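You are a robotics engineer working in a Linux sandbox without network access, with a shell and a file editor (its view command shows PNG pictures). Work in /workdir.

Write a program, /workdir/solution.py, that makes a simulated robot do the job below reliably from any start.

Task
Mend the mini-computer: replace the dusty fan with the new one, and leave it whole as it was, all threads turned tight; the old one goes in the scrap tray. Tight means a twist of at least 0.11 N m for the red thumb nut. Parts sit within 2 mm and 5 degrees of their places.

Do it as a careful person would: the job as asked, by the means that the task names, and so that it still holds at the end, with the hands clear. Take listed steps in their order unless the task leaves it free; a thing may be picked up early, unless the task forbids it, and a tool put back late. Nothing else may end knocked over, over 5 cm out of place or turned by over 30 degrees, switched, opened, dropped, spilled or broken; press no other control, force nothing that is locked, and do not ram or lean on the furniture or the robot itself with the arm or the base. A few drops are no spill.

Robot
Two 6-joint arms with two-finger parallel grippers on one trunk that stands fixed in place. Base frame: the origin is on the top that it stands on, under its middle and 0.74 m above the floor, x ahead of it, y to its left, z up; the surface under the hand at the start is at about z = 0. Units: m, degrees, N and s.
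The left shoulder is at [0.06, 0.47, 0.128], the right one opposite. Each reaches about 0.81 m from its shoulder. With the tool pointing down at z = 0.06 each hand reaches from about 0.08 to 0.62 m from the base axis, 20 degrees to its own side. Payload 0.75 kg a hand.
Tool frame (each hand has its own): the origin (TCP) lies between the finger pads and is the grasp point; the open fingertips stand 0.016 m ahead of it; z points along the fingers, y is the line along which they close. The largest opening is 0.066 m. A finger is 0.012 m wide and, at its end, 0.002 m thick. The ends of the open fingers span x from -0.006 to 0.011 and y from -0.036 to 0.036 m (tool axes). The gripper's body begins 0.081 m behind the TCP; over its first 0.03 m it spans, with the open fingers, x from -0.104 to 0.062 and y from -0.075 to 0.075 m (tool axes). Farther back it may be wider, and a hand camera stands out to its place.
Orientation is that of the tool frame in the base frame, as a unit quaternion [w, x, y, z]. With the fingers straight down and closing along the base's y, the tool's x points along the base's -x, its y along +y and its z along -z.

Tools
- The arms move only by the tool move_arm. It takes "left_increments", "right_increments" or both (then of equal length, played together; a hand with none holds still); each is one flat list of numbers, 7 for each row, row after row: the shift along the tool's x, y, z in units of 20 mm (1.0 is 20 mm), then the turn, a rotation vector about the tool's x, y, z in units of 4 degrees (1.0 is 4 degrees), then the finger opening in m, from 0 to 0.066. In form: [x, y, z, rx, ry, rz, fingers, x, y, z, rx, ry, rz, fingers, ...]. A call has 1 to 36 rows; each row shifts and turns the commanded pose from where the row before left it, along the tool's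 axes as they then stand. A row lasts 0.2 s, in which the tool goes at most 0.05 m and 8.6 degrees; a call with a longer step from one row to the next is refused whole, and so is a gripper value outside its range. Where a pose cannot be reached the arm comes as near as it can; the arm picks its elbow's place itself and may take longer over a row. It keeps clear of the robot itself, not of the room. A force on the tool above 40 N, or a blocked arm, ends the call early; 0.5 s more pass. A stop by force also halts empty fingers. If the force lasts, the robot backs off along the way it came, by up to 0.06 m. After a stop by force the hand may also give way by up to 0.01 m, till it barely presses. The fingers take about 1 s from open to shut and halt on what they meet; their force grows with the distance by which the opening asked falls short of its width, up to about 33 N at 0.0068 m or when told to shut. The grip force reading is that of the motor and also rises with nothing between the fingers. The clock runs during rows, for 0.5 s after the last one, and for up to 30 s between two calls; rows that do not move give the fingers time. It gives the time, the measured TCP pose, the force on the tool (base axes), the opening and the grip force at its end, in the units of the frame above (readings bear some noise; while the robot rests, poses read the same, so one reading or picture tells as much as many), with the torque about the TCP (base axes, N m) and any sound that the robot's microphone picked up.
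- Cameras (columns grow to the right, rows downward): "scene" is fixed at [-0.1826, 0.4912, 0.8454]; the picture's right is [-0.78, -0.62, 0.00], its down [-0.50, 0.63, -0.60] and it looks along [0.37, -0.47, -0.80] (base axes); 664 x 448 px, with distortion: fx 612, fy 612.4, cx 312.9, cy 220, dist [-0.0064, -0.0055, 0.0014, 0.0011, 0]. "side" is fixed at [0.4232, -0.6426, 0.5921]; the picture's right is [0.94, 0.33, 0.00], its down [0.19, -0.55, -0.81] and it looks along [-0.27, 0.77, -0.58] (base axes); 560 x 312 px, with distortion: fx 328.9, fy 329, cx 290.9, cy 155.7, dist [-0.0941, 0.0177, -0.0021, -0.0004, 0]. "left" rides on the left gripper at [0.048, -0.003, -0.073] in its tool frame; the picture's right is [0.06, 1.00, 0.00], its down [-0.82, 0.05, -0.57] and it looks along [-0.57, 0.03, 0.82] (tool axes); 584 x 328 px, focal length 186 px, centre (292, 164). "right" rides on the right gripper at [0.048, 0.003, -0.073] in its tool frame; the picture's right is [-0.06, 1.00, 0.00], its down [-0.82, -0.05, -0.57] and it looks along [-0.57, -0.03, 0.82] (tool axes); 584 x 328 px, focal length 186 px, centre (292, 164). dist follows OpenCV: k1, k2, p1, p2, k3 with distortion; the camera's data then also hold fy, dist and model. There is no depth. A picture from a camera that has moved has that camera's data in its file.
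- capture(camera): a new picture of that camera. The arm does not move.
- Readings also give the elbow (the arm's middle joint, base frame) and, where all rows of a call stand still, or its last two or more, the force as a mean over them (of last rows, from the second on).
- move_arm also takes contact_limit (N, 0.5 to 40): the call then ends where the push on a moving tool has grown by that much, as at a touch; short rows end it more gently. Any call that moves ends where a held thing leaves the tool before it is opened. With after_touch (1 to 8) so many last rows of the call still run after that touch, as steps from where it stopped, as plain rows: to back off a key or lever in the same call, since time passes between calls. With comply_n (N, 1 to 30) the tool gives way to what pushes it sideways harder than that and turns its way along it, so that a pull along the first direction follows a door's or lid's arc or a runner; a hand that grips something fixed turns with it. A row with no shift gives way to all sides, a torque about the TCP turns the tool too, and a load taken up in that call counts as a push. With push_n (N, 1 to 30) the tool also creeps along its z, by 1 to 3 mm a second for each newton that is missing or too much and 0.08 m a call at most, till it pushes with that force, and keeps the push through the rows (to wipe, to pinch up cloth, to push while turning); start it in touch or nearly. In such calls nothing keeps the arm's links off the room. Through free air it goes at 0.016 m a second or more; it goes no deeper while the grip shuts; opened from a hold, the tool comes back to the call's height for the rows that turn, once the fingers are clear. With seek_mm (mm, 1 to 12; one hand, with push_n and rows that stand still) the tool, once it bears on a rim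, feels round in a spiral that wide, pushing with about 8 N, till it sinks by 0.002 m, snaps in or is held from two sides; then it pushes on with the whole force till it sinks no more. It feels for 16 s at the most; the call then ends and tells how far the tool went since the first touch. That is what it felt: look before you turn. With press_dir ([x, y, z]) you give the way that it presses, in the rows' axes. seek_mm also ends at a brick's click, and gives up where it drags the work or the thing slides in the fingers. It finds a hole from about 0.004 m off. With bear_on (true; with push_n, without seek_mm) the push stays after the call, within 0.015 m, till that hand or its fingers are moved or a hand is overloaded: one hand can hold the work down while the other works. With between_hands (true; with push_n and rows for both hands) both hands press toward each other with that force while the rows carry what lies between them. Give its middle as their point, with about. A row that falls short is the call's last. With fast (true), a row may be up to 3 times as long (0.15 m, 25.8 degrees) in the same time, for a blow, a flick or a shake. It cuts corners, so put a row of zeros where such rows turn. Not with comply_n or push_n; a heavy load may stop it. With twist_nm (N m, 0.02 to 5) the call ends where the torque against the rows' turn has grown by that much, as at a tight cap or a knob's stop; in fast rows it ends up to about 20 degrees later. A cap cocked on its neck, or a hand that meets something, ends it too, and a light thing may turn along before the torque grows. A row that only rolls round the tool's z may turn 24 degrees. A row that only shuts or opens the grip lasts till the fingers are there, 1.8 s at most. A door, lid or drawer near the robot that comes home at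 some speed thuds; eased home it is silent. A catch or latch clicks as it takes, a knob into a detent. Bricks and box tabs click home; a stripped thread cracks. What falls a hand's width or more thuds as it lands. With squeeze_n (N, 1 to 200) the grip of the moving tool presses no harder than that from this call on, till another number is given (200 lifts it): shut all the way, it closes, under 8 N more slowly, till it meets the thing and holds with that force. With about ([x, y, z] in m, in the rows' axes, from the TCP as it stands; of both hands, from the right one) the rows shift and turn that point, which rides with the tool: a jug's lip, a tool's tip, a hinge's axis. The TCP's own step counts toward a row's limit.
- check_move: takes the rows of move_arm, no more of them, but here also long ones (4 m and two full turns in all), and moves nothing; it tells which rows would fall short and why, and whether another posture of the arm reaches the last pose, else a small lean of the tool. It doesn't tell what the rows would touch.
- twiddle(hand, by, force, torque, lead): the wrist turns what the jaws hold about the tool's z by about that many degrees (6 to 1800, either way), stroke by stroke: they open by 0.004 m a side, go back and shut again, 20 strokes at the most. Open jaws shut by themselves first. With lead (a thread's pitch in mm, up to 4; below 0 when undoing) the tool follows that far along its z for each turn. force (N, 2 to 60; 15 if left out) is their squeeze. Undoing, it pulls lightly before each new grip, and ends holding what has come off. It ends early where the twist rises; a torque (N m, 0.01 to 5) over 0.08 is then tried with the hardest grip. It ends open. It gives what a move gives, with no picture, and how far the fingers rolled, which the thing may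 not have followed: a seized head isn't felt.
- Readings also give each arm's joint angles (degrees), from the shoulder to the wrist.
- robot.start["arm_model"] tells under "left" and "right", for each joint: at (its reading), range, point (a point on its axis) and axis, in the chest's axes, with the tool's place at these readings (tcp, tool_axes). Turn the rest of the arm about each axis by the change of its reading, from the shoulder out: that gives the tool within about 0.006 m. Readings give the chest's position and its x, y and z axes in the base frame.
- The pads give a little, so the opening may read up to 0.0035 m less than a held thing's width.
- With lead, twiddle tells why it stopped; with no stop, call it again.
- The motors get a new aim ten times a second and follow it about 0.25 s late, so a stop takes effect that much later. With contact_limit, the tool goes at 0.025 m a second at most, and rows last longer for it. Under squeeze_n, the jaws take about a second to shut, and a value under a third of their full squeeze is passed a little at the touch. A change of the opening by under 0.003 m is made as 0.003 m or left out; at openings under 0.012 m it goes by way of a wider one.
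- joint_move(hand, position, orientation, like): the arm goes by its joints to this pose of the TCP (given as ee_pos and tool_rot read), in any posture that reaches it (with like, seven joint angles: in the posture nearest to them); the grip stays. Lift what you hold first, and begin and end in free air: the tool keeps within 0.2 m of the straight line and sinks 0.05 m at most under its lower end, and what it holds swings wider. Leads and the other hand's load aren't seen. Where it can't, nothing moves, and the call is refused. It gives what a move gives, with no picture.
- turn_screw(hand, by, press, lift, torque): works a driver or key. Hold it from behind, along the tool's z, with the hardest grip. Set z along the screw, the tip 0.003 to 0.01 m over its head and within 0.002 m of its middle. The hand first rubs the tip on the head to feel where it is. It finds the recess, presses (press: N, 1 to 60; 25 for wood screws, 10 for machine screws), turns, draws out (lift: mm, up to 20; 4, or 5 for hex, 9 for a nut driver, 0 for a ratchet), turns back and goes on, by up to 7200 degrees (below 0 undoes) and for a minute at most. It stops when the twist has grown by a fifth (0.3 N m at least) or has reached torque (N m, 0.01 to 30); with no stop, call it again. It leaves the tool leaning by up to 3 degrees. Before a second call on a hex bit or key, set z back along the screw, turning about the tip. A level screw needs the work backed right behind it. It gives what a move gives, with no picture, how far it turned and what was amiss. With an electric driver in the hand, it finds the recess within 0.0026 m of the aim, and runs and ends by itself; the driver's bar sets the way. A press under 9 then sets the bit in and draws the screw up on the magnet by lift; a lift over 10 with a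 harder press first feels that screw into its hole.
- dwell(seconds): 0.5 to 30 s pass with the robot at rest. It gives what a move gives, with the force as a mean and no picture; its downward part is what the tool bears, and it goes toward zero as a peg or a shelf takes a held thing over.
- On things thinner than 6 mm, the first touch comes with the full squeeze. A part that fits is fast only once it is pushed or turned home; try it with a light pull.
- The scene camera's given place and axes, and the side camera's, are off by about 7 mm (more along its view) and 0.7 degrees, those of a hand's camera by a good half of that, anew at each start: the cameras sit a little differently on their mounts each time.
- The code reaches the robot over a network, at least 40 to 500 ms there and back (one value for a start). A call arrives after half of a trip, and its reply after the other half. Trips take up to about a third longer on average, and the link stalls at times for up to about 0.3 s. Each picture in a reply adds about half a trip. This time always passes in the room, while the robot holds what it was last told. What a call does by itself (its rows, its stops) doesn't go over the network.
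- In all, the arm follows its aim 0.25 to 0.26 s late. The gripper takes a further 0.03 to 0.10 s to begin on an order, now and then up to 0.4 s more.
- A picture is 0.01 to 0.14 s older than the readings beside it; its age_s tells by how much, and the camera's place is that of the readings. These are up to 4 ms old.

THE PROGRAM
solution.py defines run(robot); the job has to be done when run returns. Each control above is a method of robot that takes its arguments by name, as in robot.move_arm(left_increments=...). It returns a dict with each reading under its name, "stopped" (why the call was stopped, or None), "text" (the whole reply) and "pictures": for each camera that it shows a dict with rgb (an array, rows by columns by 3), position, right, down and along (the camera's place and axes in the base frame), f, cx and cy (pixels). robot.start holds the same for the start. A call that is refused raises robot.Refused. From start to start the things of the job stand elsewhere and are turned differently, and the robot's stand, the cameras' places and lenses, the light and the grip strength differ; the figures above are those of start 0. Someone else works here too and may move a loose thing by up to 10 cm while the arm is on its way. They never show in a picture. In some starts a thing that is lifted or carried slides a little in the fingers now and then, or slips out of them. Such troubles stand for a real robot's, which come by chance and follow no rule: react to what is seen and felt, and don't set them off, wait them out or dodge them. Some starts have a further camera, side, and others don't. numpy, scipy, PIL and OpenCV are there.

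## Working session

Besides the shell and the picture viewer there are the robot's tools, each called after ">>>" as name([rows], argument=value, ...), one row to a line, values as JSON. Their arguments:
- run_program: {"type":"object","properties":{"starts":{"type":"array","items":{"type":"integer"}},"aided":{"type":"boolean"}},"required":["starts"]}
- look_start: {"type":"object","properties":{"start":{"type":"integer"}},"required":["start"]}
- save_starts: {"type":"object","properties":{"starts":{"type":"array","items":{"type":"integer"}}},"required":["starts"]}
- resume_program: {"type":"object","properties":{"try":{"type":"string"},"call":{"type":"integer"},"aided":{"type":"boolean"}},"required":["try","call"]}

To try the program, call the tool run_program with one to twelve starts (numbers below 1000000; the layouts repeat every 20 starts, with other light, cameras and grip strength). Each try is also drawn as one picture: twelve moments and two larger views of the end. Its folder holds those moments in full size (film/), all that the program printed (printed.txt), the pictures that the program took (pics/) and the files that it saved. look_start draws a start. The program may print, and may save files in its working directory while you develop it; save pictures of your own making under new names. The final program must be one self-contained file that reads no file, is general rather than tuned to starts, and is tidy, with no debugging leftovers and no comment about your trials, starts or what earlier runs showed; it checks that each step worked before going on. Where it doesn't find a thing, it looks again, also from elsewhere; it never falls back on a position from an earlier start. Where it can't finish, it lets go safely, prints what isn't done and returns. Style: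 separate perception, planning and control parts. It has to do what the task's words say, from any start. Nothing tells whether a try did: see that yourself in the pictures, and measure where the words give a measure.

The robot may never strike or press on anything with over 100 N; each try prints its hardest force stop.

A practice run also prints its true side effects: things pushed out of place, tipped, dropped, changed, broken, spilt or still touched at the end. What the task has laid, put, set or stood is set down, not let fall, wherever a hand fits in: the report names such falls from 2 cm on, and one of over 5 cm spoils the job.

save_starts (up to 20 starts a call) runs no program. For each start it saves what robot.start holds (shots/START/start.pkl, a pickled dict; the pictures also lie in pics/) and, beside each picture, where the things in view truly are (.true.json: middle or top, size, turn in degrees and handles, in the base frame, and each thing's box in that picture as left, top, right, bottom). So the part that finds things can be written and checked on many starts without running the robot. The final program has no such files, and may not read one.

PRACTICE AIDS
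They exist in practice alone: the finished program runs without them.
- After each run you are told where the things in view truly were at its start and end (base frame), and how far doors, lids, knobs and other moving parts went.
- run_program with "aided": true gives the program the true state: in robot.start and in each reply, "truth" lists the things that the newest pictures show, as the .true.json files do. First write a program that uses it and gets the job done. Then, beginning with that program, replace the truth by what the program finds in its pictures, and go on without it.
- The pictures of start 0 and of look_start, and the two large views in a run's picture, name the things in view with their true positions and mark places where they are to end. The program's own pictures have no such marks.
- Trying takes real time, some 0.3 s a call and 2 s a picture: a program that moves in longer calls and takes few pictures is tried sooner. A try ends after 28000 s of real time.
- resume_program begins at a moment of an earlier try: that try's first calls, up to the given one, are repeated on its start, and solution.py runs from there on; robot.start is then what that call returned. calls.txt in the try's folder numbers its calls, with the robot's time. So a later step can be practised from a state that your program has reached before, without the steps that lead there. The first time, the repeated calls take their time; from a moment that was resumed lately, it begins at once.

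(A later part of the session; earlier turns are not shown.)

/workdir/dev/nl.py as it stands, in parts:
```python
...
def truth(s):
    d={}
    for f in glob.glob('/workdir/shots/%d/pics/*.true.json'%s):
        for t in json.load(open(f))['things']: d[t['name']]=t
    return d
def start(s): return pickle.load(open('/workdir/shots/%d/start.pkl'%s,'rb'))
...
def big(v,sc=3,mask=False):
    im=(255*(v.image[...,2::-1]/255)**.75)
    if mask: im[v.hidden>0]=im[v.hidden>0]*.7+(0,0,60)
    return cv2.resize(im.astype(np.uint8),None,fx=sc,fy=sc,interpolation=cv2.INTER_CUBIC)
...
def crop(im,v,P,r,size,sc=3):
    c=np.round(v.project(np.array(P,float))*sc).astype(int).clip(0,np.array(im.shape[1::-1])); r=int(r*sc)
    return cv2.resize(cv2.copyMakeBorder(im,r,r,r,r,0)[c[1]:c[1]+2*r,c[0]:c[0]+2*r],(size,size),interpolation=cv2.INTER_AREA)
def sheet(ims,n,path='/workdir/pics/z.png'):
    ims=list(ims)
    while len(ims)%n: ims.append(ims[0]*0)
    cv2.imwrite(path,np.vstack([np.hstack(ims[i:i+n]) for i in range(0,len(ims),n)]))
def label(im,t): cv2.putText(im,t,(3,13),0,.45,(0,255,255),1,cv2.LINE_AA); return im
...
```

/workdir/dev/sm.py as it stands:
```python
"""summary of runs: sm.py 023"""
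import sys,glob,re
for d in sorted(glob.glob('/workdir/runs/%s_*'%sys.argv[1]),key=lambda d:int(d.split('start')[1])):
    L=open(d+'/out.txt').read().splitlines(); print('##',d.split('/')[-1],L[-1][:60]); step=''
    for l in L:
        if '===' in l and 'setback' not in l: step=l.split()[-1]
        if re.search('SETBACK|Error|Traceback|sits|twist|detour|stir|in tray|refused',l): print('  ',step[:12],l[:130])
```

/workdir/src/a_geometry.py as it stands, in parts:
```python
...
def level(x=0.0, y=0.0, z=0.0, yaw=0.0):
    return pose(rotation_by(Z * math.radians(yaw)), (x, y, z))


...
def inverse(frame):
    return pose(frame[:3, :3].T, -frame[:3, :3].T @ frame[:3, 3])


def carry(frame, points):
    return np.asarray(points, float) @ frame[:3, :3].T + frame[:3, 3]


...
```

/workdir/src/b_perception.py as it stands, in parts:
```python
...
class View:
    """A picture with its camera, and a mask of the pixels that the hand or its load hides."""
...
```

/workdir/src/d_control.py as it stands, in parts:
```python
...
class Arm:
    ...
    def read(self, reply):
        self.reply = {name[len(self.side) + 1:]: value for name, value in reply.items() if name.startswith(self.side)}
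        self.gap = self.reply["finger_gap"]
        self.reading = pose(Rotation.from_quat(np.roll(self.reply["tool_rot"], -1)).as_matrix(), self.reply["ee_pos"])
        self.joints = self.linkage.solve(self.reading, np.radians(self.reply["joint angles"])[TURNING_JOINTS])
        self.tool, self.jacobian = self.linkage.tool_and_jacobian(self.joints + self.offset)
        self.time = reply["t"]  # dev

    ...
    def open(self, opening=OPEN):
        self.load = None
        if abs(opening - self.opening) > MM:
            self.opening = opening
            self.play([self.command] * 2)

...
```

>>> run_program(starts=[5,7,8,10,12,13,14,15,16,17,18,19], aided=true)

```text
start 5: the program ran to its end; ended at 861 s after 492 calls; force stops 0; side effects: none; picture: runs/024_start5/film.png
truly, at the start (base frame, m): mini-computer middle [0.19, -0.066, 0.029], turned -50.0 degrees; new fan middle [0.365, -0.25, 0.014], turned 122.0 degrees; finned lid middle [0.19, -0.066, 0.046], turned -50.0 degrees; red thumb nut middle [0.216, -0.096, 0.058], turned -50.0 degrees; scrap top [0.374, 0.223, 0.004], turned -96.0 degrees; scrap tray middle [0.374, 0.223, 0.014], turned -96.0 degrees; mini-computer leaflet middle [0.563, 0.124, 0.133], turned -87.0 degrees; new parts tray middle [0.399, -0.236, 0.008], turned -66.0 degrees
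truly, at the end (base frame, m): mini-computer middle [0.184, -0.053, 0.029], turned -53.0 degrees; new fan middle [0.174, -0.041, 0.029], turned -144.0 degrees; finned lid middle [0.184, -0.053, 0.046], turned -53.0 degrees; red thumb nut middle [0.208, -0.085, 0.058], turned 50.0 degrees; dusty fan middle [0.372, 0.224, 0.01], turned 174.0 degrees; scrap top [0.374, 0.223, 0.004], turned -96.0 degrees; new parts tray middle [0.399, -0.236, 0.008], turned -66.0 degrees; scrap tray middle [0.374, 0.223, 0.014], turned -96.0 degrees; mini-computer leaflet middle [0.563, 0.124, 0.133], turned -87.0 degrees; mended phone middle [0.268, -0.8, 0.008], turned -84.0 degrees
put_lid_on: the right arm stopped short: stopped in row 5 (right hand): the held thing left the tool; the commanded pose is now the measured one
tighten_nut: the computer has moved
tighten_nut: the right arm stopped short: stopped in row 7 (right hand): the held thing left the tool; the commanded pose is now the measured one
tighten_nut: the right arm stopped short: stopped in row 6 (right hand): the held thing left the tool; the commanded pose is now the measured one
tighten_nut: the computer has moved

start 7: the program ran to its end; ended at 277 s after 161 calls; force stops 0; side effects: none; picture: runs/024_start7/film.png
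truly, at the start (base frame, m): mini-computer middle [0.203, 0.014, 0.029], turned 62.0 degrees; new fan middle [0.093, 0.287, 0.013], turned 104.0 degrees; finned lid middle [0.203, 0.014, 0.046], turned 62.0 degrees; red thumb nut middle [0.222, 0.049, 0.058], turned 62.0 degrees; scrap top [0.04, -0.24, 0.004], turned 116.0 degrees; scrap tray middle [0.04, -0.24, 0.014], turned 116.0 degrees; new parts tray middle [0.017, 0.291, 0.008], turned 78.0 degrees
truly, at the end (base frame, m): mini-computer middle [0.203, 0.014, 0.029], turned 62.0 degrees; new fan middle [0.093, 0.287, 0.013], turned 104.0 degrees; finned lid middle [0.293, 0.191, 0.019], turned 67.0 degrees; red thumb nut middle [0.357, 0.005, 0.008], turned 106.0 degrees; dusty fan middle [0.04, -0.245, 0.01], turned -64.0 degrees; scrap top [0.04, -0.24, 0.004], turned 116.0 degrees; scrap tray middle [0.04, -0.24, 0.014], turned 116.0 degrees; mini-computer leaflet middle [-0.169, 0.024, 0.133], turned 91.0 degrees; new parts tray middle [0.017, 0.291, 0.008], turned 78.0 degrees; travel adaptor middle [0.282, 0.8, 0.011], turned 82.0 degrees
fit_new_fan: the right arm stopped short: stopped in row 6 (right hand): the arm was blocked (upper arm on something outside); the commanded pose is now the measured one
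fit_new_fan: the right arm stopped short: stopped in row 6 (right hand): the arm was blocked; the commanded pose is now the measured one
fit_new_fan: the right arm stopped short: stopped in row 4 (right hand): the arm was blocked (upper arm on something outside); the commanded pose is now the measured one
fit_new_fan: the right arm stopped short: stopped in row 4 (right hand): the arm was blocked (upper arm on something outside); the commanded pose is now the measured one
fit_new_fan: the right arm stopped short: stopped in row 4 (right hand): the arm was blocked (upper arm on something outside); the commanded pose is now the measured one

start 8: the program ran to its end; ended at 767 s after 421 calls; force stops 0; side effects: none; picture: runs/024_start8/film.png
truly, at the start (base frame, m): mini-computer middle [0.338, -0.018, 0.029], turned -98.0 degrees; new fan middle [0.37, -0.308, 0.019], turned 130.0 degrees; finned lid middle [0.338, -0.018, 0.046], turned -98.0 degrees; red thumb nut middle [0.332, -0.058, 0.058], turned -98.0 degrees; scrap top [0.337, 0.298, 0.004], turned -96.0 degrees; scrap tray middle [0.337, 0.298, 0.014], turned -96.0 degrees; new parts tray middle [0.339, -0.27, 0.008], turned -102.0 degrees; mini-computer leaflet middle [0.559, -0.021, 0.133], turned -89.0 degrees
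truly, at the end (base frame, m): mini-computer middle [0.338, -0.016, 0.029], turned -99.0 degrees; new fan middle [0.34, -0.001, 0.029], turned 171.0 degrees; finned lid middle [0.338, -0.016, 0.046], turned -99.0 degrees; red thumb nut middle [0.332, -0.056, 0.058], turned -21.0 degrees; dusty fan middle [0.333, 0.302, 0.01], turned -6.0 degrees; scrap top [0.337, 0.298, 0.004], turned -96.0 degrees; scrap tray middle [0.337, 0.298, 0.014], turned -96.0 degrees; new parts tray middle [0.339, -0.27, 0.008], turned -102.0 degrees
put_lid_on: the right arm cannot reach there

start 10: the program ran to its end; ended at 844 s after 435 calls; force stops 0; side effects: none; picture: runs/024_start10/film.png
truly, at the start (base frame, m): mini-computer middle [0.197, 0.087, 0.029], turned -89.0 degrees; new fan middle [0.252, -0.2, 0.012], turned 79.0 degrees; finned lid middle [0.197, 0.087, 0.046], turned -89.0 degrees; red thumb nut middle [0.197, 0.047, 0.058], turned -89.0 degrees; scrap top [0.236, 0.279, 0.004], turned -67.0 degrees; mini-computer leaflet middle [0.472, -0.025, 0.133], turned -93.0 degrees; scrap tray middle [0.236, 0.279, 0.014], turned -67.0 degrees; new parts tray middle [0.266, -0.283, 0.008], turned -101.0 degrees
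truly, at the end (base frame, m): mini-computer middle [0.194, 0.088, 0.029], turned -93.0 degrees; new fan middle [0.194, 0.105, 0.029], turned 87.0 degrees; finned lid middle [0.194, 0.089, 0.046], turned -93.0 degrees; red thumb nut middle [0.192, 0.048, 0.058], turned 70.0 degrees; dusty fan middle [0.246, 0.287, 0.01], turned 22.0 degrees; scrap top [0.236, 0.279, 0.004], turned -67.0 degrees; new parts tray middle [0.266, -0.283, 0.008], turned -101.0 degrees; scrap tray middle [0.236, 0.279, 0.014], turned -67.0 degrees; mini-computer leaflet middle [0.472, -0.025, 0.133], turned -93.0 degrees

start 12: the program ran to its end; ended at 620 s after 363 calls; force stops 0; side effects: none; picture: runs/024_start12/film.png
truly, at the start (base frame, m): mini-computer middle [0.212, -0.065, 0.029], turned -115.0 degrees; new fan middle [0.312, -0.225, 0.019], turned -108.0 degrees; finned lid middle [0.212, -0.065, 0.046], turned -115.0 degrees; red thumb nut middle [0.195, -0.101, 0.058], turned -115.0 degrees; scrap top [0.33, 0.245, 0.004], turned -83.0 degrees; new parts tray middle [0.329, -0.255, 0.008], turned -64.0 degrees; scrap tray middle [0.33, 0.245, 0.014], turned -83.0 degrees; mini-computer leaflet middle [0.572, -0.064, 0.133], turned -90.0 degrees
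truly, at the end (base frame, m): mini-computer middle [0.212, -0.055, 0.029], turned -117.0 degrees; new fan middle [0.219, -0.041, 0.029], turned -117.0 degrees; finned lid middle [0.212, -0.055, 0.046], turned -117.0 degrees; red thumb nut middle [0.194, -0.091, 0.058], turned 108.0 degrees; dusty fan middle [0.34, 0.249, 0.01], turned 7.0 degrees; scrap top [0.33, 0.244, 0.004], turned -83.0 degrees; new parts tray middle [0.329, -0.255, 0.008], turned -64.0 degrees; scrap tray middle [0.33, 0.244, 0.014], turned -83.0 degrees; mended phone middle [0.268, -0.8, 0.008], turned -84.0 degrees; mini-computer leaflet middle [0.572, -0.064, 0.133], turned -90.0 degrees

start 13: the program ran to its end; ended at 910 s after 499 calls; force stops 0; side effects: none; picture: runs/024_start13/film.png
truly, at the start (base frame, m): mini-computer middle [0.226, 0.022, 0.029], turned -83.0 degrees; new fan middle [0.171, -0.312, 0.019], turned 128.0 degrees; finned lid middle [0.226, 0.022, 0.046], turned -83.0 degrees; red thumb nut middle [0.23, -0.018, 0.058], turned -83.0 degrees; scrap top [0.169, 0.227, 0.004], turned -107.0 degrees; mini-computer leaflet middle [0.422, 0.005, 0.133], turned -88.0 degrees; new parts tray middle [0.203, -0.306, 0.008], turned -65.0 degrees; scrap tray middle [0.169, 0.227, 0.014], turned -107.0 degrees
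truly, at the end (base frame, m): mini-computer middle [0.225, 0.023, 0.029], turned -85.0 degrees; new fan middle [0.224, 0.038, 0.029], turned 95.0 degrees; finned lid middle [0.225, 0.023, 0.046], turned -85.0 degrees; red thumb nut middle [0.228, -0.017, 0.058], turned 38.0 degrees; dusty fan middle [0.17, 0.233, 0.01], turned -17.0 degrees; scrap top [0.169, 0.227, 0.004], turned -107.0 degrees; new parts tray middle [0.203, -0.306, 0.008], turned -65.0 degrees; scrap tray middle [0.169, 0.227, 0.014], turned -107.0 degrees; mini-computer leaflet middle [0.422, 0.005, 0.133], turned -88.0 degrees
fit_new_fan: the new fan does not sit properly
put_lid_on: the left arm stopped short: stopped in row 8 (left hand): the held thing left the tool; the commanded pose is now the measured one

start 14: the program ran to its end; ended at 711 s after 395 calls; force stops 0; side effects: none; picture: runs/024_start14/film.png
truly, at the start (base frame, m): mini-computer middle [0.213, 0.081, 0.029], turned -150.0 degrees; new fan middle [0.371, -0.234, 0.014], turned -69.0 degrees; finned lid middle [0.213, 0.081, 0.046], turned -150.0 degrees; red thumb nut middle [0.178, 0.061, 0.058], turned -150.0 degrees; scrap top [0.304, 0.326, 0.004], turned -109.0 degrees; mini-computer leaflet middle [0.518, 0.086, 0.133], turned -93.0 degrees; new parts tray middle [0.311, -0.191, 0.008], turned -112.0 degrees; scrap tray middle [0.304, 0.326, 0.014], turned -109.0 degrees
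truly, at the end (base frame, m): mini-computer middle [0.21, 0.084, 0.029], turned -153.0 degrees; new fan middle [0.224, 0.092, 0.029], turned -153.0 degrees; finned lid middle [0.21, 0.084, 0.046], turned -153.0 degrees; red thumb nut middle [0.174, 0.066, 0.058], turned -38.0 degrees; dusty fan middle [0.296, 0.331, 0.01], turned -19.0 degrees; scrap top [0.304, 0.326, 0.004], turned -109.0 degrees; scrap tray middle [0.304, 0.326, 0.014], turned -109.0 degrees; new parts tray middle [0.311, -0.191, 0.008], turned -112.0 degrees; mended phone middle [0.218, -0.75, 0.008], turned -84.0 degrees; mini-computer leaflet middle [0.518, 0.086, 0.133], turned -93.0 degrees

start 15: the program ran to its end; ended at 443 s after 261 calls; force stops 5, the hardest at 53 N; side effects: pc tray is still touched; picture: runs/024_start15/film.png
truly, at the start (base frame, m): mini-computer middle [0.25, -0.038, 0.029], turned -87.0 degrees; new fan middle [0.217, -0.267, 0.015], turned -103.0 degrees; finned lid middle [0.25, -0.038, 0.046], turned -87.0 degrees; red thumb nut middle [0.252, -0.078, 0.058], turned -87.0 degrees; scrap top [0.252, 0.31, 0.004], turned -101.0 degrees; mini-computer leaflet middle [0.449, 0.049, 0.133], turned -90.0 degrees; new parts tray middle [0.258, -0.264, 0.008], turned -82.0 degrees; scrap tray middle [0.252, 0.31, 0.014], turned -101.0 degrees
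truly, at the end (base frame, m): mini-computer middle [0.25, -0.039, 0.029], turned -87.0 degrees; new fan middle [0.217, -0.266, 0.015], turned -103.0 degrees; finned lid middle [0.072, -0.155, 0.019], turned -67.0 degrees; red thumb nut middle [0.408, -0.246, 0.008], turned -7.0 degrees; dusty fan middle [0.262, 0.31, 0.01], turned -10.0 degrees; scrap top [0.252, 0.31, 0.004], turned -101.0 degrees; new parts tray middle [0.258, -0.264, 0.008], turned -82.0 degrees; scrap tray middle [0.252, 0.31, 0.014], turned -101.0 degrees; mini-computer leaflet middle [0.449, 0.049, 0.133], turned -90.0 degrees
fit_new_fan: the right arm stopped short: stopped in row 4 (right hand): the force on the tool passed its limit at 43 N (the readings are from after the stop); the commanded pose is now the measured one
fit_new_fan: the right arm stopped short: stopped in row 4 (right hand): the force on the tool passed its limit at 46 N (the readings are from after the stop); the commanded pose is now the measured one
fit_new_fan: the right arm stopped short: stopped in row 4 (right hand): the force on the tool passed its limit at 53 N (the readings are from after the stop); the commanded pose is now the measured one
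fit_new_fan: the right arm stopped short: stopped in row 4 (right hand): the force on the tool passed its limit at 49 N (the readings are from after the stop); the commanded pose is now the measured one
fit_new_fan: the right arm stopped short: stopped in row 3 (right hand): the force on the tool passed its limit at 48 N (the readings are from after the stop); the commanded pose is now the measured one

start 16: the program ran to its end; ended at 653 s after 385 calls; force stops 0; side effects: none; picture: runs/024_start16/film.png
truly, at the start (base frame, m): mini-computer middle [0.176, 0.037, 0.029], turned -163.0 degrees; new fan middle [0.267, -0.252, 0.014], turned 10.0 degrees; finned lid middle [0.176, 0.037, 0.046], turned -163.0 degrees; red thumb nut middle [0.138, 0.025, 0.058], turned -163.0 degrees; scrap top [0.295, 0.319, 0.004], turned -95.0 degrees; mini-computer leaflet middle [0.512, 0.014, 0.133], turned -89.0 degrees; new parts tray middle [0.33, -0.181, 0.008], turned -87.0 degrees; scrap tray middle [0.295, 0.319, 0.014], turned -95.0 degrees
truly, at the end (base frame, m): mini-computer middle [0.172, 0.033, 0.029], turned -161.0 degrees; new fan middle [0.187, 0.038, 0.029], turned -70.0 degrees; finned lid middle [0.173, 0.033, 0.046], turned -161.0 degrees; red thumb nut middle [0.135, 0.019, 0.058], turned 94.0 degrees; dusty fan middle [0.285, 0.32, 0.01], turned -5.0 degrees; scrap top [0.295, 0.319, 0.004], turned -95.0 degrees; scrap tray middle [0.295, 0.319, 0.014], turned -95.0 degrees; new parts tray middle [0.33, -0.181, 0.008], turned -87.0 degrees; mended phone middle [0.218, -0.75, 0.008], turned -84.0 degrees

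start 17: the program ran to its end; ended at 909 s after 522 calls; force stops 0; side effects: none; picture: runs/024_start17/film.png
truly, at the start (base frame, m): mini-computer middle [0.189, 0.041, 0.029], turned -143.0 degrees; new fan middle [0.356, -0.316, 0.016], turned -156.0 degrees; finned lid middle [0.189, 0.041, 0.046], turned -143.0 degrees; red thumb nut middle [0.157, 0.017, 0.058], turned -143.0 degrees; scrap top [0.341, 0.287, 0.004], turned -74.0 degrees; mini-computer leaflet middle [0.523, -0.074, 0.133], turned -92.0 degrees; scrap tray middle [0.341, 0.287, 0.014], turned -74.0 degrees; new parts tray middle [0.305, -0.269, 0.008], turned -85.0 degrees
truly, at the end (base frame, m): mini-computer middle [0.183, 0.046, 0.029], turned -149.0 degrees; new fan middle [0.196, 0.054, 0.029], turned 30.0 degrees; finned lid middle [0.182, 0.046, 0.046], turned -149.0 degrees; red thumb nut middle [0.148, 0.026, 0.058], turned 54.0 degrees; dusty fan middle [0.347, 0.292, 0.01], turned 16.0 degrees; scrap top [0.341, 0.287, 0.004], turned -74.0 degrees; scrap tray middle [0.341, 0.287, 0.014], turned -74.0 degrees; new parts tray middle [0.305, -0.269, 0.008], turned -85.0 degrees; mini-computer leaflet middle [0.523, -0.074, 0.133], turned -92.0 degrees
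fit_new_fan: the new fan does not sit properly
fit_new_fan: the new fan does not sit properly

start 18: the program ran to its end; ended at 716 s after 385 calls; force stops 0; side effects: none; picture: runs/024_start18/film.png
truly, at the start (base frame, m): mini-computer middle [0.155, 0.007, 0.029], turned -80.0 degrees; new fan middle [0.263, -0.26, 0.016], turned -42.0 degrees; finned lid middle [0.155, 0.007, 0.046], turned -80.0 degrees; red thumb nut middle [0.162, -0.032, 0.058], turned -80.0 degrees; scrap top [0.287, 0.295, 0.004], turned -122.0 degrees; scrap tray middle [0.287, 0.295, 0.014], turned -122.0 degrees; new parts tray middle [0.304, -0.216, 0.008], turned -95.0 degrees; mini-computer leaflet middle [0.518, -0.036, 0.133], turned -90.0 degrees
truly, at the end (base frame, m): mini-computer middle [0.151, 0.016, 0.029], turned -81.0 degrees; new fan middle [0.148, 0.031, 0.029], turned 9.0 degrees; finned lid middle [0.15, 0.016, 0.046], turned -81.0 degrees; red thumb nut middle [0.157, -0.024, 0.058], turned 52.0 degrees; dusty fan middle [0.284, 0.296, 0.01], turned -33.0 degrees; scrap top [0.287, 0.295, 0.004], turned -122.0 degrees; scrap tray middle [0.287, 0.295, 0.014], turned -122.0 degrees; new parts tray middle [0.304, -0.216, 0.008], turned -95.0 degrees; mended phone middle [0.218, -0.75, 0.008], turned -84.0 degrees; mini-computer leaflet middle [0.518, -0.036, 0.133], turned -90.0 degrees

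start 19: the program ran to its end; ended at 749 s after 393 calls; force stops 0; side effects: none; picture: runs/024_start19/film.png
truly, at the start (base frame, m): mini-computer middle [0.241, -0.045, 0.029], turned -71.0 degrees; new fan middle [0.368, -0.152, 0.013], turned -158.0 degrees; finned lid middle [0.241, -0.045, 0.046], turned -71.0 degrees; red thumb nut middle [0.255, -0.083, 0.058], turned -71.0 degrees; scrap top [0.258, 0.323, 0.004], turned -76.0 degrees; new parts tray middle [0.321, -0.225, 0.008], turned -89.0 degrees; mini-computer leaflet middle [0.529, -0.003, 0.133], turned -89.0 degrees; scrap tray middle [0.258, 0.323, 0.014], turned -76.0 degrees
truly, at the end (base frame, m): mini-computer middle [0.241, -0.044, 0.029], turned -72.0 degrees; new fan middle [0.237, -0.029, 0.029], turned 108.0 degrees; finned lid middle [0.241, -0.044, 0.046], turned -72.0 degrees; red thumb nut middle [0.253, -0.082, 0.058], turned 92.0 degrees; dusty fan middle [0.245, 0.323, 0.01], turned 14.0 degrees; scrap top [0.258, 0.321, 0.004], turned -76.0 degrees; scrap tray middle [0.258, 0.321, 0.014], turned -76.0 degrees; new parts tray middle [0.321, -0.225, 0.008], turned -89.0 degrees; mended phone middle [0.218, -0.75, 0.008], turned -84.0 degrees
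```

```bash
cd /workdir; python3 dev/sm.py 024 | cut -c1-120 | grep -v "in tray"
```

```text
## 024_start5 492 860 end; real 874.37
   fit_new_fan 190 352 sits new fan <-0.2 0.2 -0.3 y0.0 t-0.1,0.2>
   put_lid_on 214 389 SETBACK the right arm stopped short: stopped in row 5 (right hand): the held thing left the tool; 
   put_lid_on 256 465 stir 1.00 [195.05 -68.69  71.03] lean 0.90
   put_lid_on 258 474 stir 2.00 [194.83 -67.36  67.85] lean 0.93
   put_lid_on 263 480 sits lid <-0.4 0.4 0.9 y0.0 t-0.2,-0.3>
   put_nut_on 304 575 sits thumb nut <0.4 -0.2 -0.7 y0.0 t0.1,-0.2>
   tighten_nut 366 686 SETBACK the computer has moved
   tighten_nut 392 724 SETBACK the right arm stopped short: stopped in row 7 (right hand): the held thing left the tool;
   tighten_nut 418 759 SETBACK the right arm stopped short: stopped in row 6 (right hand): the held thing left the tool;
   tighten_nut 448 798 SETBACK the computer has moved
   tighten_nut 488 849 twist 0.18 idle 0.01
## 024_start7 161 277 end; real 312.57
   fit_new_fan 145 258 detour <315.0 -415.0 0.0 y0.0 t0.0,0.0>
   fit_new_fan 147 261 SETBACK the right arm stopped short: stopped in row 6 (right hand): the arm was blocked (upper ar
   fit_new_fan 152 268 SETBACK the right arm stopped short: stopped in row 6 (right hand): the arm was blocked; the comm
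   fit_new_fan 155 271 SETBACK the right arm stopped short: stopped in row 4 (right hand): the arm was blocked (upper ar
   fit_new_fan 158 274 SETBACK the right arm stopped short: stopped in row 4 (right hand): the arm was blocked (upper ar
   fit_new_fan 161 277 SETBACK the right arm stopped short: stopped in row 4 (right hand): the arm was blocked (upper ar
## 024_start8 421 767 end; real 790.77
   fit_new_fan 220 397 sits new fan <-0.6 0.5 0.3 y0.2 t-0.0,0.6>
   put_lid_on 235 421 SETBACK the right arm cannot reach there
   put_lid_on 285 514 sits lid <-0.0 0.2 0.9 y0.2 t-0.1,0.4>
   put_nut_on 332 614 sits thumb nut <0.2 -0.4 -1.0 y0.0 t-0.4,-0.9>
   tighten_nut 416 754 twist 0.20 idle 0.01
## 024_start10 435 844 end; real 829.50
   fit_new_fan 245 468 sits new fan <-0.4 -0.3 -0.4 y-0.2 t0.4,0.5>
   put_lid_on 289 565 sits lid <-0.4 0.7 0.1 y-0.0 t-0.0,-0.1>
   put_nut_on 334 668 sits thumb nut <0.1 -0.5 -0.1 y0.0 t-1.4,-1.1>
   tighten_nut 412 807 twist 0.13 idle 0.03
   tighten_nut 431 832 twist 0.20 idle 0.03
## 024_start12 363 620 end; real 650.32
   fit_new_fan 199 337 sits new fan <-0.2 -0.3 0.1 y0.0 t0.2,0.3>
   put_lid_on 241 411 sits lid <-0.1 -0.2 0.5 y-0.0 t-0.1,-0.4>
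   put_nut_on 280 488 sits thumb nut <0.0 -0.0 0.1 y-0.0 t-0.3,-0.5>
   tighten_nut 359 609 twist 0.18 idle 0.00
## 024_start13 499 910 end; real 906.65
   take_nut_off 6 8 detour <255.0 255.0 0.0 y0.0 t0.0,0.0>
   take_lid_off 108 195 detour <255.0 220.0 0.0 y0.0 t0.0,0.0>
   scrap_old_fa 124 223 detour <265.0 225.0 0.0 y0.0 t0.0,0.0>
   fit_new_fan 160 285 detour <270.0 -140.0 0.0 y0.0 t0.0,0.0>
   fit_new_fan 216 388 sits new fan <-0.9 1.8 1.1 y-1.3 t2.9,7.5>
   fit_new_fan 216 388 SETBACK the new fan does not sit properly
   fit_new_fan 299 540 sits new fan <0.6 0.1 0.2 y-0.1 t-0.0,1.4>
   put_lid_on 300 542 detour <255.0 -165.0 0.0 y0.0 t0.0,0.0>
   put_lid_on 303 550 detour <250.0 235.0 0.0 y0.0 t0.0,0.0>
   put_lid_on 313 568 detour <255.0 220.0 0.0 y0.0 t0.0,0.0>
   put_lid_on 328 593 detour <265.0 225.0 0.0 y0.0 t0.0,0.0>
   put_lid_on 330 598 SETBACK the left arm stopped short: stopped in row 8 (left hand): the held thing left the tool; th
   put_lid_on 353 635 detour <275.0 230.0 0.0 y0.0 t0.0,0.0>
   put_lid_on 375 678 sits lid <0.0 -0.1 0.4 y-0.2 t-0.2,-0.3>
   put_nut_on 375 678 detour <260.0 170.0 0.0 y0.0 t0.0,0.0>
   put_nut_on 377 687 detour <285.0 -220.0 0.0 y0.0 t0.0,0.0>
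   put_nut_on 419 771 sits thumb nut <-0.6 0.2 0.1 y-0.0 t0.6,-0.4>
   tighten_nut 494 897 twist 0.23 idle -0.00
## 024_start14 395 710 end; real 732.38
   fit_new_fan 232 424 sits new fan <-0.7 -0.3 0.2 y0.0 t0.9,0.3>
   put_lid_on 279 506 sits lid <-0.3 0.2 0.6 y0.1 t-0.0,-0.1>
   put_nut_on 319 581 sits thumb nut <0.8 0.1 -1.7 y0.0 t-0.5,-0.9>
   tighten_nut 391 701 twist 0.19 idle -0.00
## 024_start15 261 443 end; real 446.15
   take_nut_off 72 133 detour <320.0 -185.0 0.0 y0.0 t0.0,0.0>
   take_lid_off 88 167 detour <310.0 -155.0 0.0 y0.0 t0.0,0.0>
   scrap_old_fa 123 227 detour <255.0 185.0 0.0 y0.0 t0.0,0.0>
   fit_new_fan 175 311 SETBACK the right arm stopped short: stopped in row 4 (right hand): the force on the tool passed 
   fit_new_fan 196 343 SETBACK the right arm stopped short: stopped in row 4 (right hand): the force on the tool passed 
   fit_new_fan 216 374 SETBACK the right arm stopped short: stopped in row 4 (right hand): the force on the tool passed 
   fit_new_fan 237 406 SETBACK the right arm stopped short: stopped in row 4 (right hand): the force on the tool passed 
   fit_new_fan 261 443 SETBACK the right arm stopped short: stopped in row 3 (right hand): the force on the tool passed 
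## 024_start16 385 653 end; real 661.80
   fit_new_fan 209 353 sits new fan <0.1 0.5 -0.1 y0.1 t0.2,0.3>
   put_lid_on 264 440 sits lid <-0.2 -0.0 0.0 y0.1 t0.1,-0.2>
   put_nut_on 308 527 sits thumb nut <2.2 -0.3 -2.8 y-0.0 t0.0,-0.5>
   tighten_nut 381 642 twist 0.16 idle 0.04
## 024_start17 522 909 end; real 896.90
   fit_new_fan 195 352 sits new fan <-0.9 1.1 0.5 y1.0 t3.9,5.0>
   fit_new_fan 195 352 SETBACK the new fan does not sit properly
   fit_new_fan 277 486 sits new fan <0.8 -1.1 -2.7 y-0.6 t-5.6,4.0>
   fit_new_fan 277 486 SETBACK the new fan does not sit properly
   fit_new_fan 354 626 sits new fan <-0.6 -0.1 0.7 y-0.1 t0.1,-0.8>
   put_lid_on 403 708 sits lid <0.3 0.0 0.3 y0.2 t-0.2,0.0>
   put_nut_on 445 784 sits thumb nut <-0.4 -0.3 0.4 y-0.0 t-0.2,-0.2>
   tighten_nut 518 900 twist 0.17 idle 0.01
## 024_start18 385 716 end; real 735.02
   fit_new_fan 209 384 sits new fan <-0.5 0.3 0.1 y0.1 t-1.1,-0.2>
   put_lid_on 254 469 sits lid <1.0 0.2 0.4 y-0.2 t-0.3,-0.2>
   put_nut_on 299 561 sits thumb nut <-0.1 -0.3 -0.3 y0.0 t-0.1,0.1>
   tighten_nut 381 706 twist 0.23 idle 0.02
## 024_start19 393 749 end; real 784.64
   scrap_old_fa 117 223 detour <175.0 -240.0 0.0 y0.0 t0.0,0.0>
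   fit_new_fan 207 406 sits new fan <-0.3 -0.7 0.4 y0.1 t0.5,-0.7>
   put_lid_on 252 486 sits lid <0.1 -0.2 -0.0 y-0.1 t-0.3,-0.2>
   put_nut_on 295 578 sits thumb nut <-0.6 0.0 0.7 y0.0 t0.5,-1.5>
   tighten_nut 374 719 twist 0.14 idle 0.04
   tighten_nut 389 737 twist 0.22 idle 0.04
```

```bash
cd /workdir; sed -n '/=== fit_new_fan/,/setback196/p' runs/024_start15/out.txt | cut -c1-330 | head -36; echo; sed -n '/=== scrap/,/setback147/p' runs/024_start7/out.txt | cut -c1-230 | tail -22;  echo; grep -B8 -A8 "SETBACK" runs/024_start8/out.txt | cut -c1-170
```

```text
154 276 === fit_new_fan
154 276 hand for new fan [-90.    24.42] [34.5 34.2]
155 279 l go 1 [265.25 304.38 102.  ] err [ 0.36  0.97  0.42 -0.22 -0.22  0.19] cj [-0.18 -1.7  -0.7   0.19  0.05 -0.11]
156 281 l go 1 [324.01 417.2  200.  ] err [-0.82 -0.01  1.94  0.1  -0.23 -0.16] cj [-0.03 -0.13 -0.77  0.04  0.25 -0.11]
157 285 r go 1 [246.13 -25.58 103.  ] err [-1.58 -1.13 -0.52  0.11 -0.25  0.28] cj [ 0.4  -0.43  0.11 -0.08 -0.65 -0.33]
158 285 see computer 0.94 148 <237.1 -35.0 -0.5 y-89.3 t0.0,0.2> v30
159 288 r go 1 [237.24 -19.09  68.  ] err [-0.17  0.22 -1.89 -0.27  0.08 -0.54] cj [ 0.43 -0.09  0.26 -0.14 -0.66  0.22]
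160 288 see computer 0.96 134 <237.2 -35.7 -0.5 y-89.4 t0.2,-0.0> v31
161 290 r go 1 [236.89 -20.33  58.  ] err [ 0.45 -0.34  1.04 -0.02  0.1   0.07] cj [ 0.3  -0.16  0.16 -0.05 -0.44  0.02]
162 290 see computer 0.93 123 <237.1 -36.4 -0.3 y-89.4 t0.2,0.1> v32
165 296 r go 2 [236.52 -20.76 102.  ] err [-1.94 -1.   -1.06  0.43 -0.49  0.03] cj [ 0.02 -2.51 -0.26  0.15 -0.49 -0.28]
167 300 r go 2 [ 213.21 -253.56  130.61] err [ 2.22  3.56 -0.69 -0.74  0.67  0.11] cj [-0.06 -1.16  0.21 -0.09 -0.42 -0.4 ]
168 300 see new fan 0.93 128 <205.9 -265.2 8.8 y74.6 t-0.7,5.0> v33
169 303 r go 1 [ 211.99 -264.4    78.52] err [ 0.46 -0.38 -2.29 -0.06  0.23  0.14] cj [-0.34  0.23  0.34  0.27 -0.72 -0.43]
170 303 see new fan 0.93 126 <206.3 -264.9 8.6 y74.4 t-1.3,4.6> v34
171 306 r go 1 [ 209.88 -263.91   53.44] err [ 0.81 -0.26 -0.14 -0.19  0.04 -0.49] cj [ 0.17  0.39  0.2  -0.17 -0.59 -0.03]
172 306 see new fan 0.87 118 <206.1 -265.1 8.5 y74.3 t-1.1,4.6> v35
174 310 t: 309.9 | right joints allow a turn about the tool's z of: [200.0, -150.0] | stops so far: 1, the hardest at 43 N | stopped in row 4 (right hand): the force on the tool passed its limit at 43 N (the readings are from after the stop); the commanded pose is now the measured one
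175 311 SETBACK the right arm stopped short: stopped in row 4 (right hand): the force on the tool passed its limit at 43 N (the readings are from after the stop); the commanded pose is now the measured one
175 311 === setback175
177 315 r go 1 [ 208.23 -264.75  130.  ] err [ 0.25  0.14  1.07 -0.27  0.37 -0.15] cj [ 0.03 -1.3  -0.73 -0.01  0.14 -0.07]
177 315 hand for new fan [-90.    21.87] [34.42 34.33]
179 319 r go 2 [237.   -20.92 103.  ] err [-1.38 -3.63  1.69  1.   -0.4  -0.19] cj [ 0.02 -0.35 -0.87 -0.02  0.37  0.12]
180 319 see computer 0.95 135 <237.0 -36.6 -0.4 y-89.4 t-0.0,-0.1> v36
181 322 r go 1 [236.64 -20.56  68.  ] err [ 0.52 -0.06  2.34 -0.53 -0.15 -0.02] cj [ 0.05 -0.43  0.19 -0.06 -0.6   0.27]
182 322 see computer 0.96 131 <237.0 -36.7 0.1 y-89.4 t0.1,0.1> v37
183 324 r go 1 [237.02 -20.93  58.  ] err [ 0.52 -0.36 -0.56 -0.57 -0.02  0.02] cj [ 0.04  0.06 -0.3  -0.26  0.05  0.35]
184 324 see computer 0.96 129 <237.0 -37.1 -0.1 y-89.4 t0.2,0.1> v38
186 328 r go 2 [236.52 -20.89 102.  ] err [-1.8  -2.12 -2.6   0.94 -0.05 -0.21] cj [ 0.03 -2.37 -0.63  0.27 -0.04 -0.33]
188 332 r go 2 [ 207.72 -264.73  128.46] err [ 1.8   2.48 -1.09 -0.67  0.33 -0.1 ] cj [-0.   -1.29 -0.03 -0.26 -0.12  0.37]
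189 332 see new fan 0.95 128 <206.3 -266.2 8.4 y74.5 t-0.9,4.0> v39
190 335 r go 1 [ 211.19 -265.05   78.17] err [-1.85  1.1  -0.57  0.13  0.38  0.05] cj [-0.01  0.17  0.    0.18 -0.12 -0.08]
191 335 see new fan 0.90 122 <206.4 -265.5 8.5 y74.3 t-1.0,4.6> v40
192 338 r go 1 [ 210.   -264.65   53.38] err [ 0.22  0.21  0.33 -0.02  0.05  0.12] cj [ 0.04  0.21 -0.12  0.2   0.01 -0.23]
193 338 see new fan 0.85 115 <206.3 -265.3 8.7 y74.5 t-1.2,4.6> v41
195 342 t: 342.1 | right joints allow a turn about the tool's z of: [200.0, -150.0] | stops so far: 2, the hardest at 46 N | stopped in row 4 (right hand): the force on the tool passed its limit at 46 N (the readings are from after the stop); the commanded pose is now the measured one

130 232 see scrap tray 1.00 39 <35.6 -240.3 -0.0 y114.7 t0.2,-0.1> v25
131 234 r go 1 [  34.33 -228.41  105.  ] err [-0.95 -0.11 -1.67 -0.42 -0.02  0.04] cj [ 0.07  0.13  0.03 -0.03 -0.13  0.4 ]
132 234 held dusty fan 0.86 96 <-0.4 -0.2 19.2 y-90.0 t0.5,0.4>
132 234 see scrap tray 1.00 33 <36.1 -240.5 -0.1 y114.7 t0.1,-0.1> v26
133 238 r go 1 [  34.96 -231.19  102.62] err [-1.56  0.54  1.46  0.04 -0.24  0.18] cj [-0.02 -0.16 -0.04  0.18  0.01  0.04]
134 241 r go 1 [  35.89 -240.06   67.2 ] err [ 0.61 -0.25  0.13  0.3  -0.14 -0.11] cj [ 0.11 -0.14  0.18 -0.02 -0.22  0.27]
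135 241 held dusty fan 0.91 101 <-0.3 -0.2 19.2 y-90.0 t0.5,0.5>
136 244 r go 1 [  35.92 -240.1    32.16] err [ 0.23  0.02 -0.01  0.22  0.08  0.13] cj [-0.03 -0.28  0.33  0.05 -0.45 -0.01]
137 245 sink [  35.51 -241.7    28.7 ] to 10.16 lean 0.42 [-1.4, 2.0, 5.0]
138 246 sink [  36.43 -244.01   24.04] to 10.16 lean 0.00 [-0.6, -1.0, 7.2]
139 247 sink [  36.34 -244.31   23.05] to 10.16 lean 0.79 [0.7, -6.1, 13.3]
140 249 sink [  36.34 -244.31   22.85] to 10.16 lean 1.76 [0.0, -5.7, 24.4]
143 255 r go 1 [  36.36 -244.25   52.83] err [ 0.07 -0.12 -0.81  0.24 -0.04 -0.25] cj [ 0.   -1.38 -0.64 -0.04 -0.03  0.36]
144 255 see dusty fan 0.93 126 <37.1 -245.4 3.4 y24.4 t-0.7,-0.3> v28
144 255 in tray <-4.9 1.1 3.4 y-90.3 t0.0,0.7>
144 255 === fit_new_fan
144 255 hand for new fan [ 12.51 -90.  ] [33.64 34.57]
145 258 r go 1 [  35.01 -231.9   102.  ] err [ 0.07  0.04  0.53 -0.06  0.19  0.29] cj [-0.21 -1.4  -0.74  0.17  0.13 -0.21]
145 258 detour <315.0 -415.0 0.0 y0.0 t0.0,0.0>
146 260 t: 259.8 | right joints allow a turn about the tool's z of: [10.0, -340.0] | the right upper arm leant on something, up to 37 N | hardest press of base, trunk or arm so far: 37 N | stops so far: 1 | stopped in row 6 (right
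147 261 SETBACK the right arm stopped short: stopped in row 6 (right hand): the arm was blocked (upper arm on something outside); the commanded pose is now the measured one
147 261 === setback147

226 408 r go 1 [318.61  -0.43  84.  ] err [ 1.07  0.68  0.54 -0.17  0.61 -0.07] cj [ 0.1  -2.47 -0.77 -0.01  0.45 -0.53]
227 408 see computer 0.89 153 <317.2 -8.1 -0.5 y-102.4 t0.2,0.2> v43
229 411 r go 1 [317.7   -1.38 102.  ] err [ 2.27 -0.23  2.43  0.08 -0.18 -0.11] cj [ 0.12 -2.32 -0.59 -0.01  0.3  -0.53]
231 416 r go 2 [ 171.33 -155.3   142.5 ] err [ 2.97  5.15 -0.49 -0.03  0.33  0.05] cj [-0.18 -1.53  0.41 -0.03 -0.34 -0.58]
232 416 see lid 0.96 269 <165.6 -165.9 1.6 y-109.9 t-0.5,0.4> v44
233 419 r go 1 [ 168.96 -157.48   93.5 ] err [ 0.09  1.33  1.5   0.16 -0.02 -0.05] cj [-0.09 -0.03  0.09  0.02 -0.17 -0.45]
234 419 see lid 0.76 51 <163.0 -228.7 1.5 y72.5 t-1.3,-0.9> v45
235 421 r go 1 [ 168.87 -158.81  102.  ] err [-1.21 -2.44  1.95  1.25 -0.49 -0.05] cj [-0.1  -0.15 -0.73  0.01  0.36 -0.55]
235 421 SETBACK the right arm cannot reach there
235 421 === setback235
237 424 r go 1 [ 170.08 -156.27  130.  ] err [ 0.01 -1.29  0.74  0.25 -0.06  0.2 ] cj [-0.25 -2.07 -0.38  0.04  0.18 -0.86]
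237 424 hand for lid [-90.   -19.28 -90.    19.61] [22.69 26.8  30.94 13.59]
238 431 r go 1 [322.33  13.16 129.  ] err [ 0.31  1.14  5.06  0.61 -0.5  -0.41] cj [-0.01 -0.46 -0.57 -0.1   0.02 -0.13]
239 431 see computer 0.88 189 <315.6 -7.9 0.4 y-102.2 t-0.1,0.1> v46
240 434 r go 1 [320.4   13.95  94.  ] err [-1.58 -0.19 -0.32  0.53 -0.4   0.45] cj [-0.03 -0.64  0.47 -0.06 -0.51 -0.4 ]
241 434 see computer 0.90 181 <316.2 -7.5 0.1 y-102.3 t-0.1,0.6> v47
243 437 r go 2 [322.02  14.35  84.  ] err [-0.62 -0.71 -1.2   0.29 -0.15 -0.05] cj [-0.05 -0.71 -0.19  0.12 -0.2  -0.6 ]
```

View /workdir/runs/024_start15/film.png

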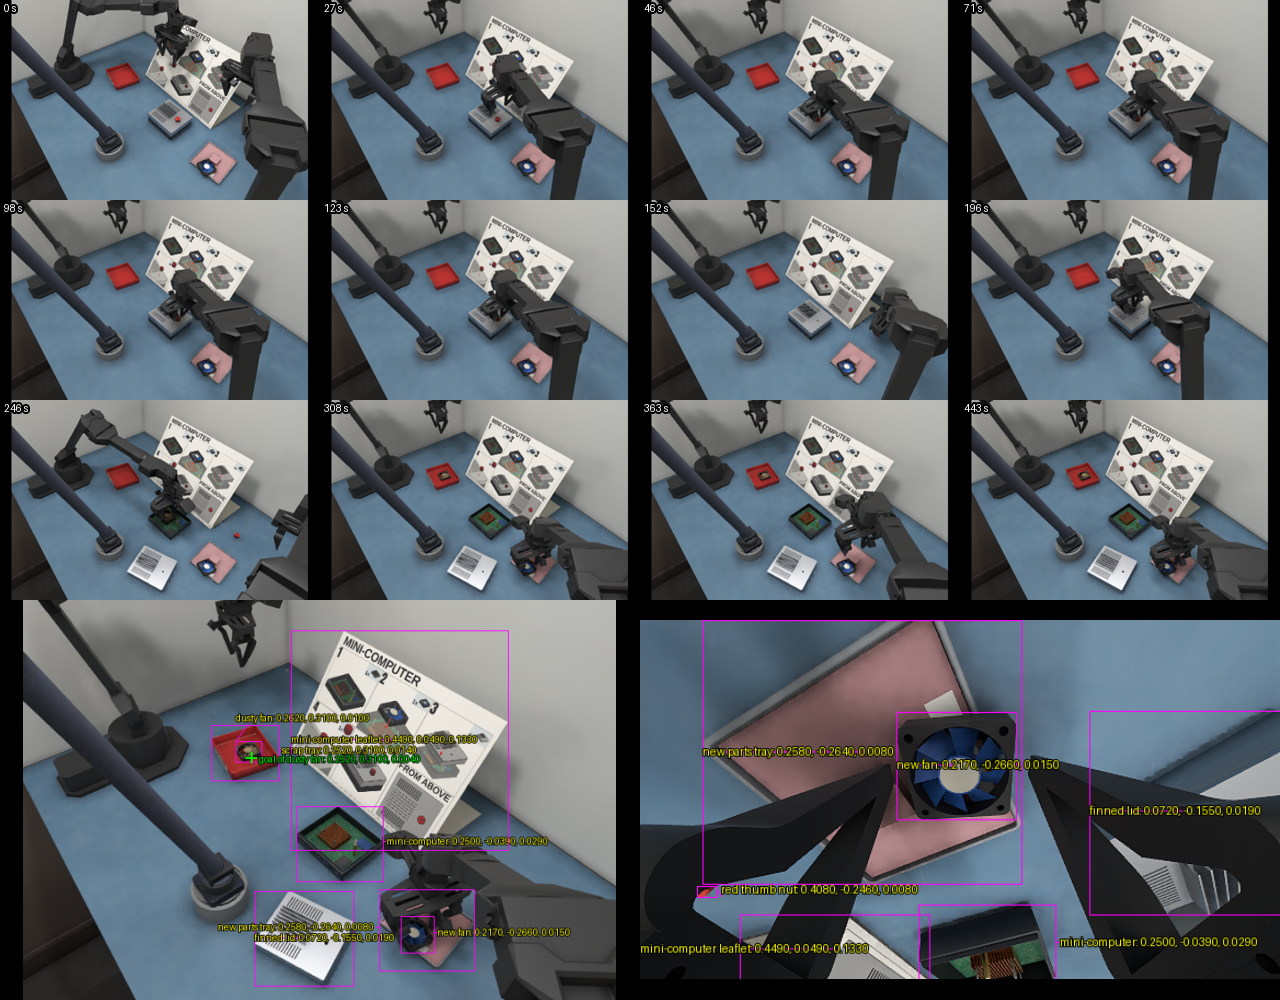

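```bash
cd /workdir; cat > dev/t39.py <<'E'
exec(open('/workdir/dev/nl.py').read())
ims=[]
for s in range(20):
    T=truth(s); t=T['new parts tray']; f=T['new fan']; F=level(*t['centre'][:2],0,t['yaw']); p=carry(inverse(F),f['centre'])
    f2=truth(s+20)['new fan']
    print(s,p*1000,'yaw %.0f'%((f['yaw']-t['yaw'])%90),'tilt',f['tilt'],f['foot_top_z'],t['size'],'same' if f2['centre']==f['centre'] else f2['centre'])
    st=start(s); v=View(st['pictures']['side']); ims.append(label(crop(big(v,5),v,np.r_[(np.array(t['centre'][:2])+f['centre'][:2])/2,0.01],55,380,sc=5),str(s)))
sheet(ims,5)
E
python3 dev/t39.py
```

```text
0 [50.41 65.76 14.  ] yaw 8 tilt 18 [0.0, 0.029] [0.12, 0.12, 0.016] same
1 [75. -5. 12.] yaw 7 tilt 14 [0.0, 0.025] [0.12, 0.12, 0.016] same
2 [ 65.72 -67.49  13.  ] yaw 53 tilt 18 [0.0, 0.027] [0.12, 0.12, 0.016] same
3 [24.03 48.78 15.  ] yaw 5 tilt 7 [0.006, 0.024] [0.12, 0.12, 0.016] same
4 [ 65.95 -65.52  14.  ] yaw 25 tilt 19 [0.0, 0.028] [0.12, 0.12, 0.016] same
5 [ -1.04 -36.75  14.  ] yaw 8 tilt 5 [0.006, 0.023] [0.12, 0.12, 0.016] same
6 [ 50.26 -50.78  16.  ] yaw 64 tilt 0 [0.01, 0.022] [0.12, 0.12, 0.016] same
7 [ 11.89 -75.17  13.  ] yaw 26 tilt 12 [0.0, 0.026] [0.12, 0.12, 0.016] same
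8 [30.72 38.22 19.  ] yaw 52 tilt 7 [0.01, 0.028] [0.12, 0.12, 0.016] same
9 [28.99 36.14 19.  ] yaw 50 tilt 8 [0.01, 0.029] [0.12, 0.12, 0.016] same
10 [-78.8  -29.58  12.  ] yaw 0 tilt 14 [0.0, 0.023] [0.12, 0.12, 0.016] same
11 [ 29.42 -17.04  19.  ] yaw 78 tilt 12 [0.006, 0.031] [0.12, 0.12, 0.016] same
12 [-34.42  -2.13  19.  ] yaw 46 tilt 8 [0.009, 0.03] [0.12, 0.12, 0.016] same
13 [ -8.09 -31.54  19.  ] yaw 13 tilt 7 [0.01, 0.029] [0.12, 0.12, 0.016] same
14 [17.39 71.74 14.  ] yaw 43 tilt 13 [0.0, 0.027] [0.12, 0.12, 0.016] same
15 [ -2.74 -41.02  15.  ] yaw 69 tilt 5 [0.006, 0.023] [0.12, 0.12, 0.016] same
16 [ 67.61 -66.63  14.  ] yaw 7 tilt 19 [0.0, 0.028] [0.12, 0.12, 0.016] same
17 [51.27 46.71 16.  ] yaw 19 tilt 0 [0.01, 0.022] [0.12, 0.12, 0.016] same
18 [ 47.41 -37.01  16.  ] yaw 53 tilt 0 [0.01, 0.022] [0.12, 0.12, 0.016] same
19 [-72.17  48.27  13.  ] yaw 21 tilt 13 [0.0, 0.027] [0.12, 0.12, 0.016] same
```

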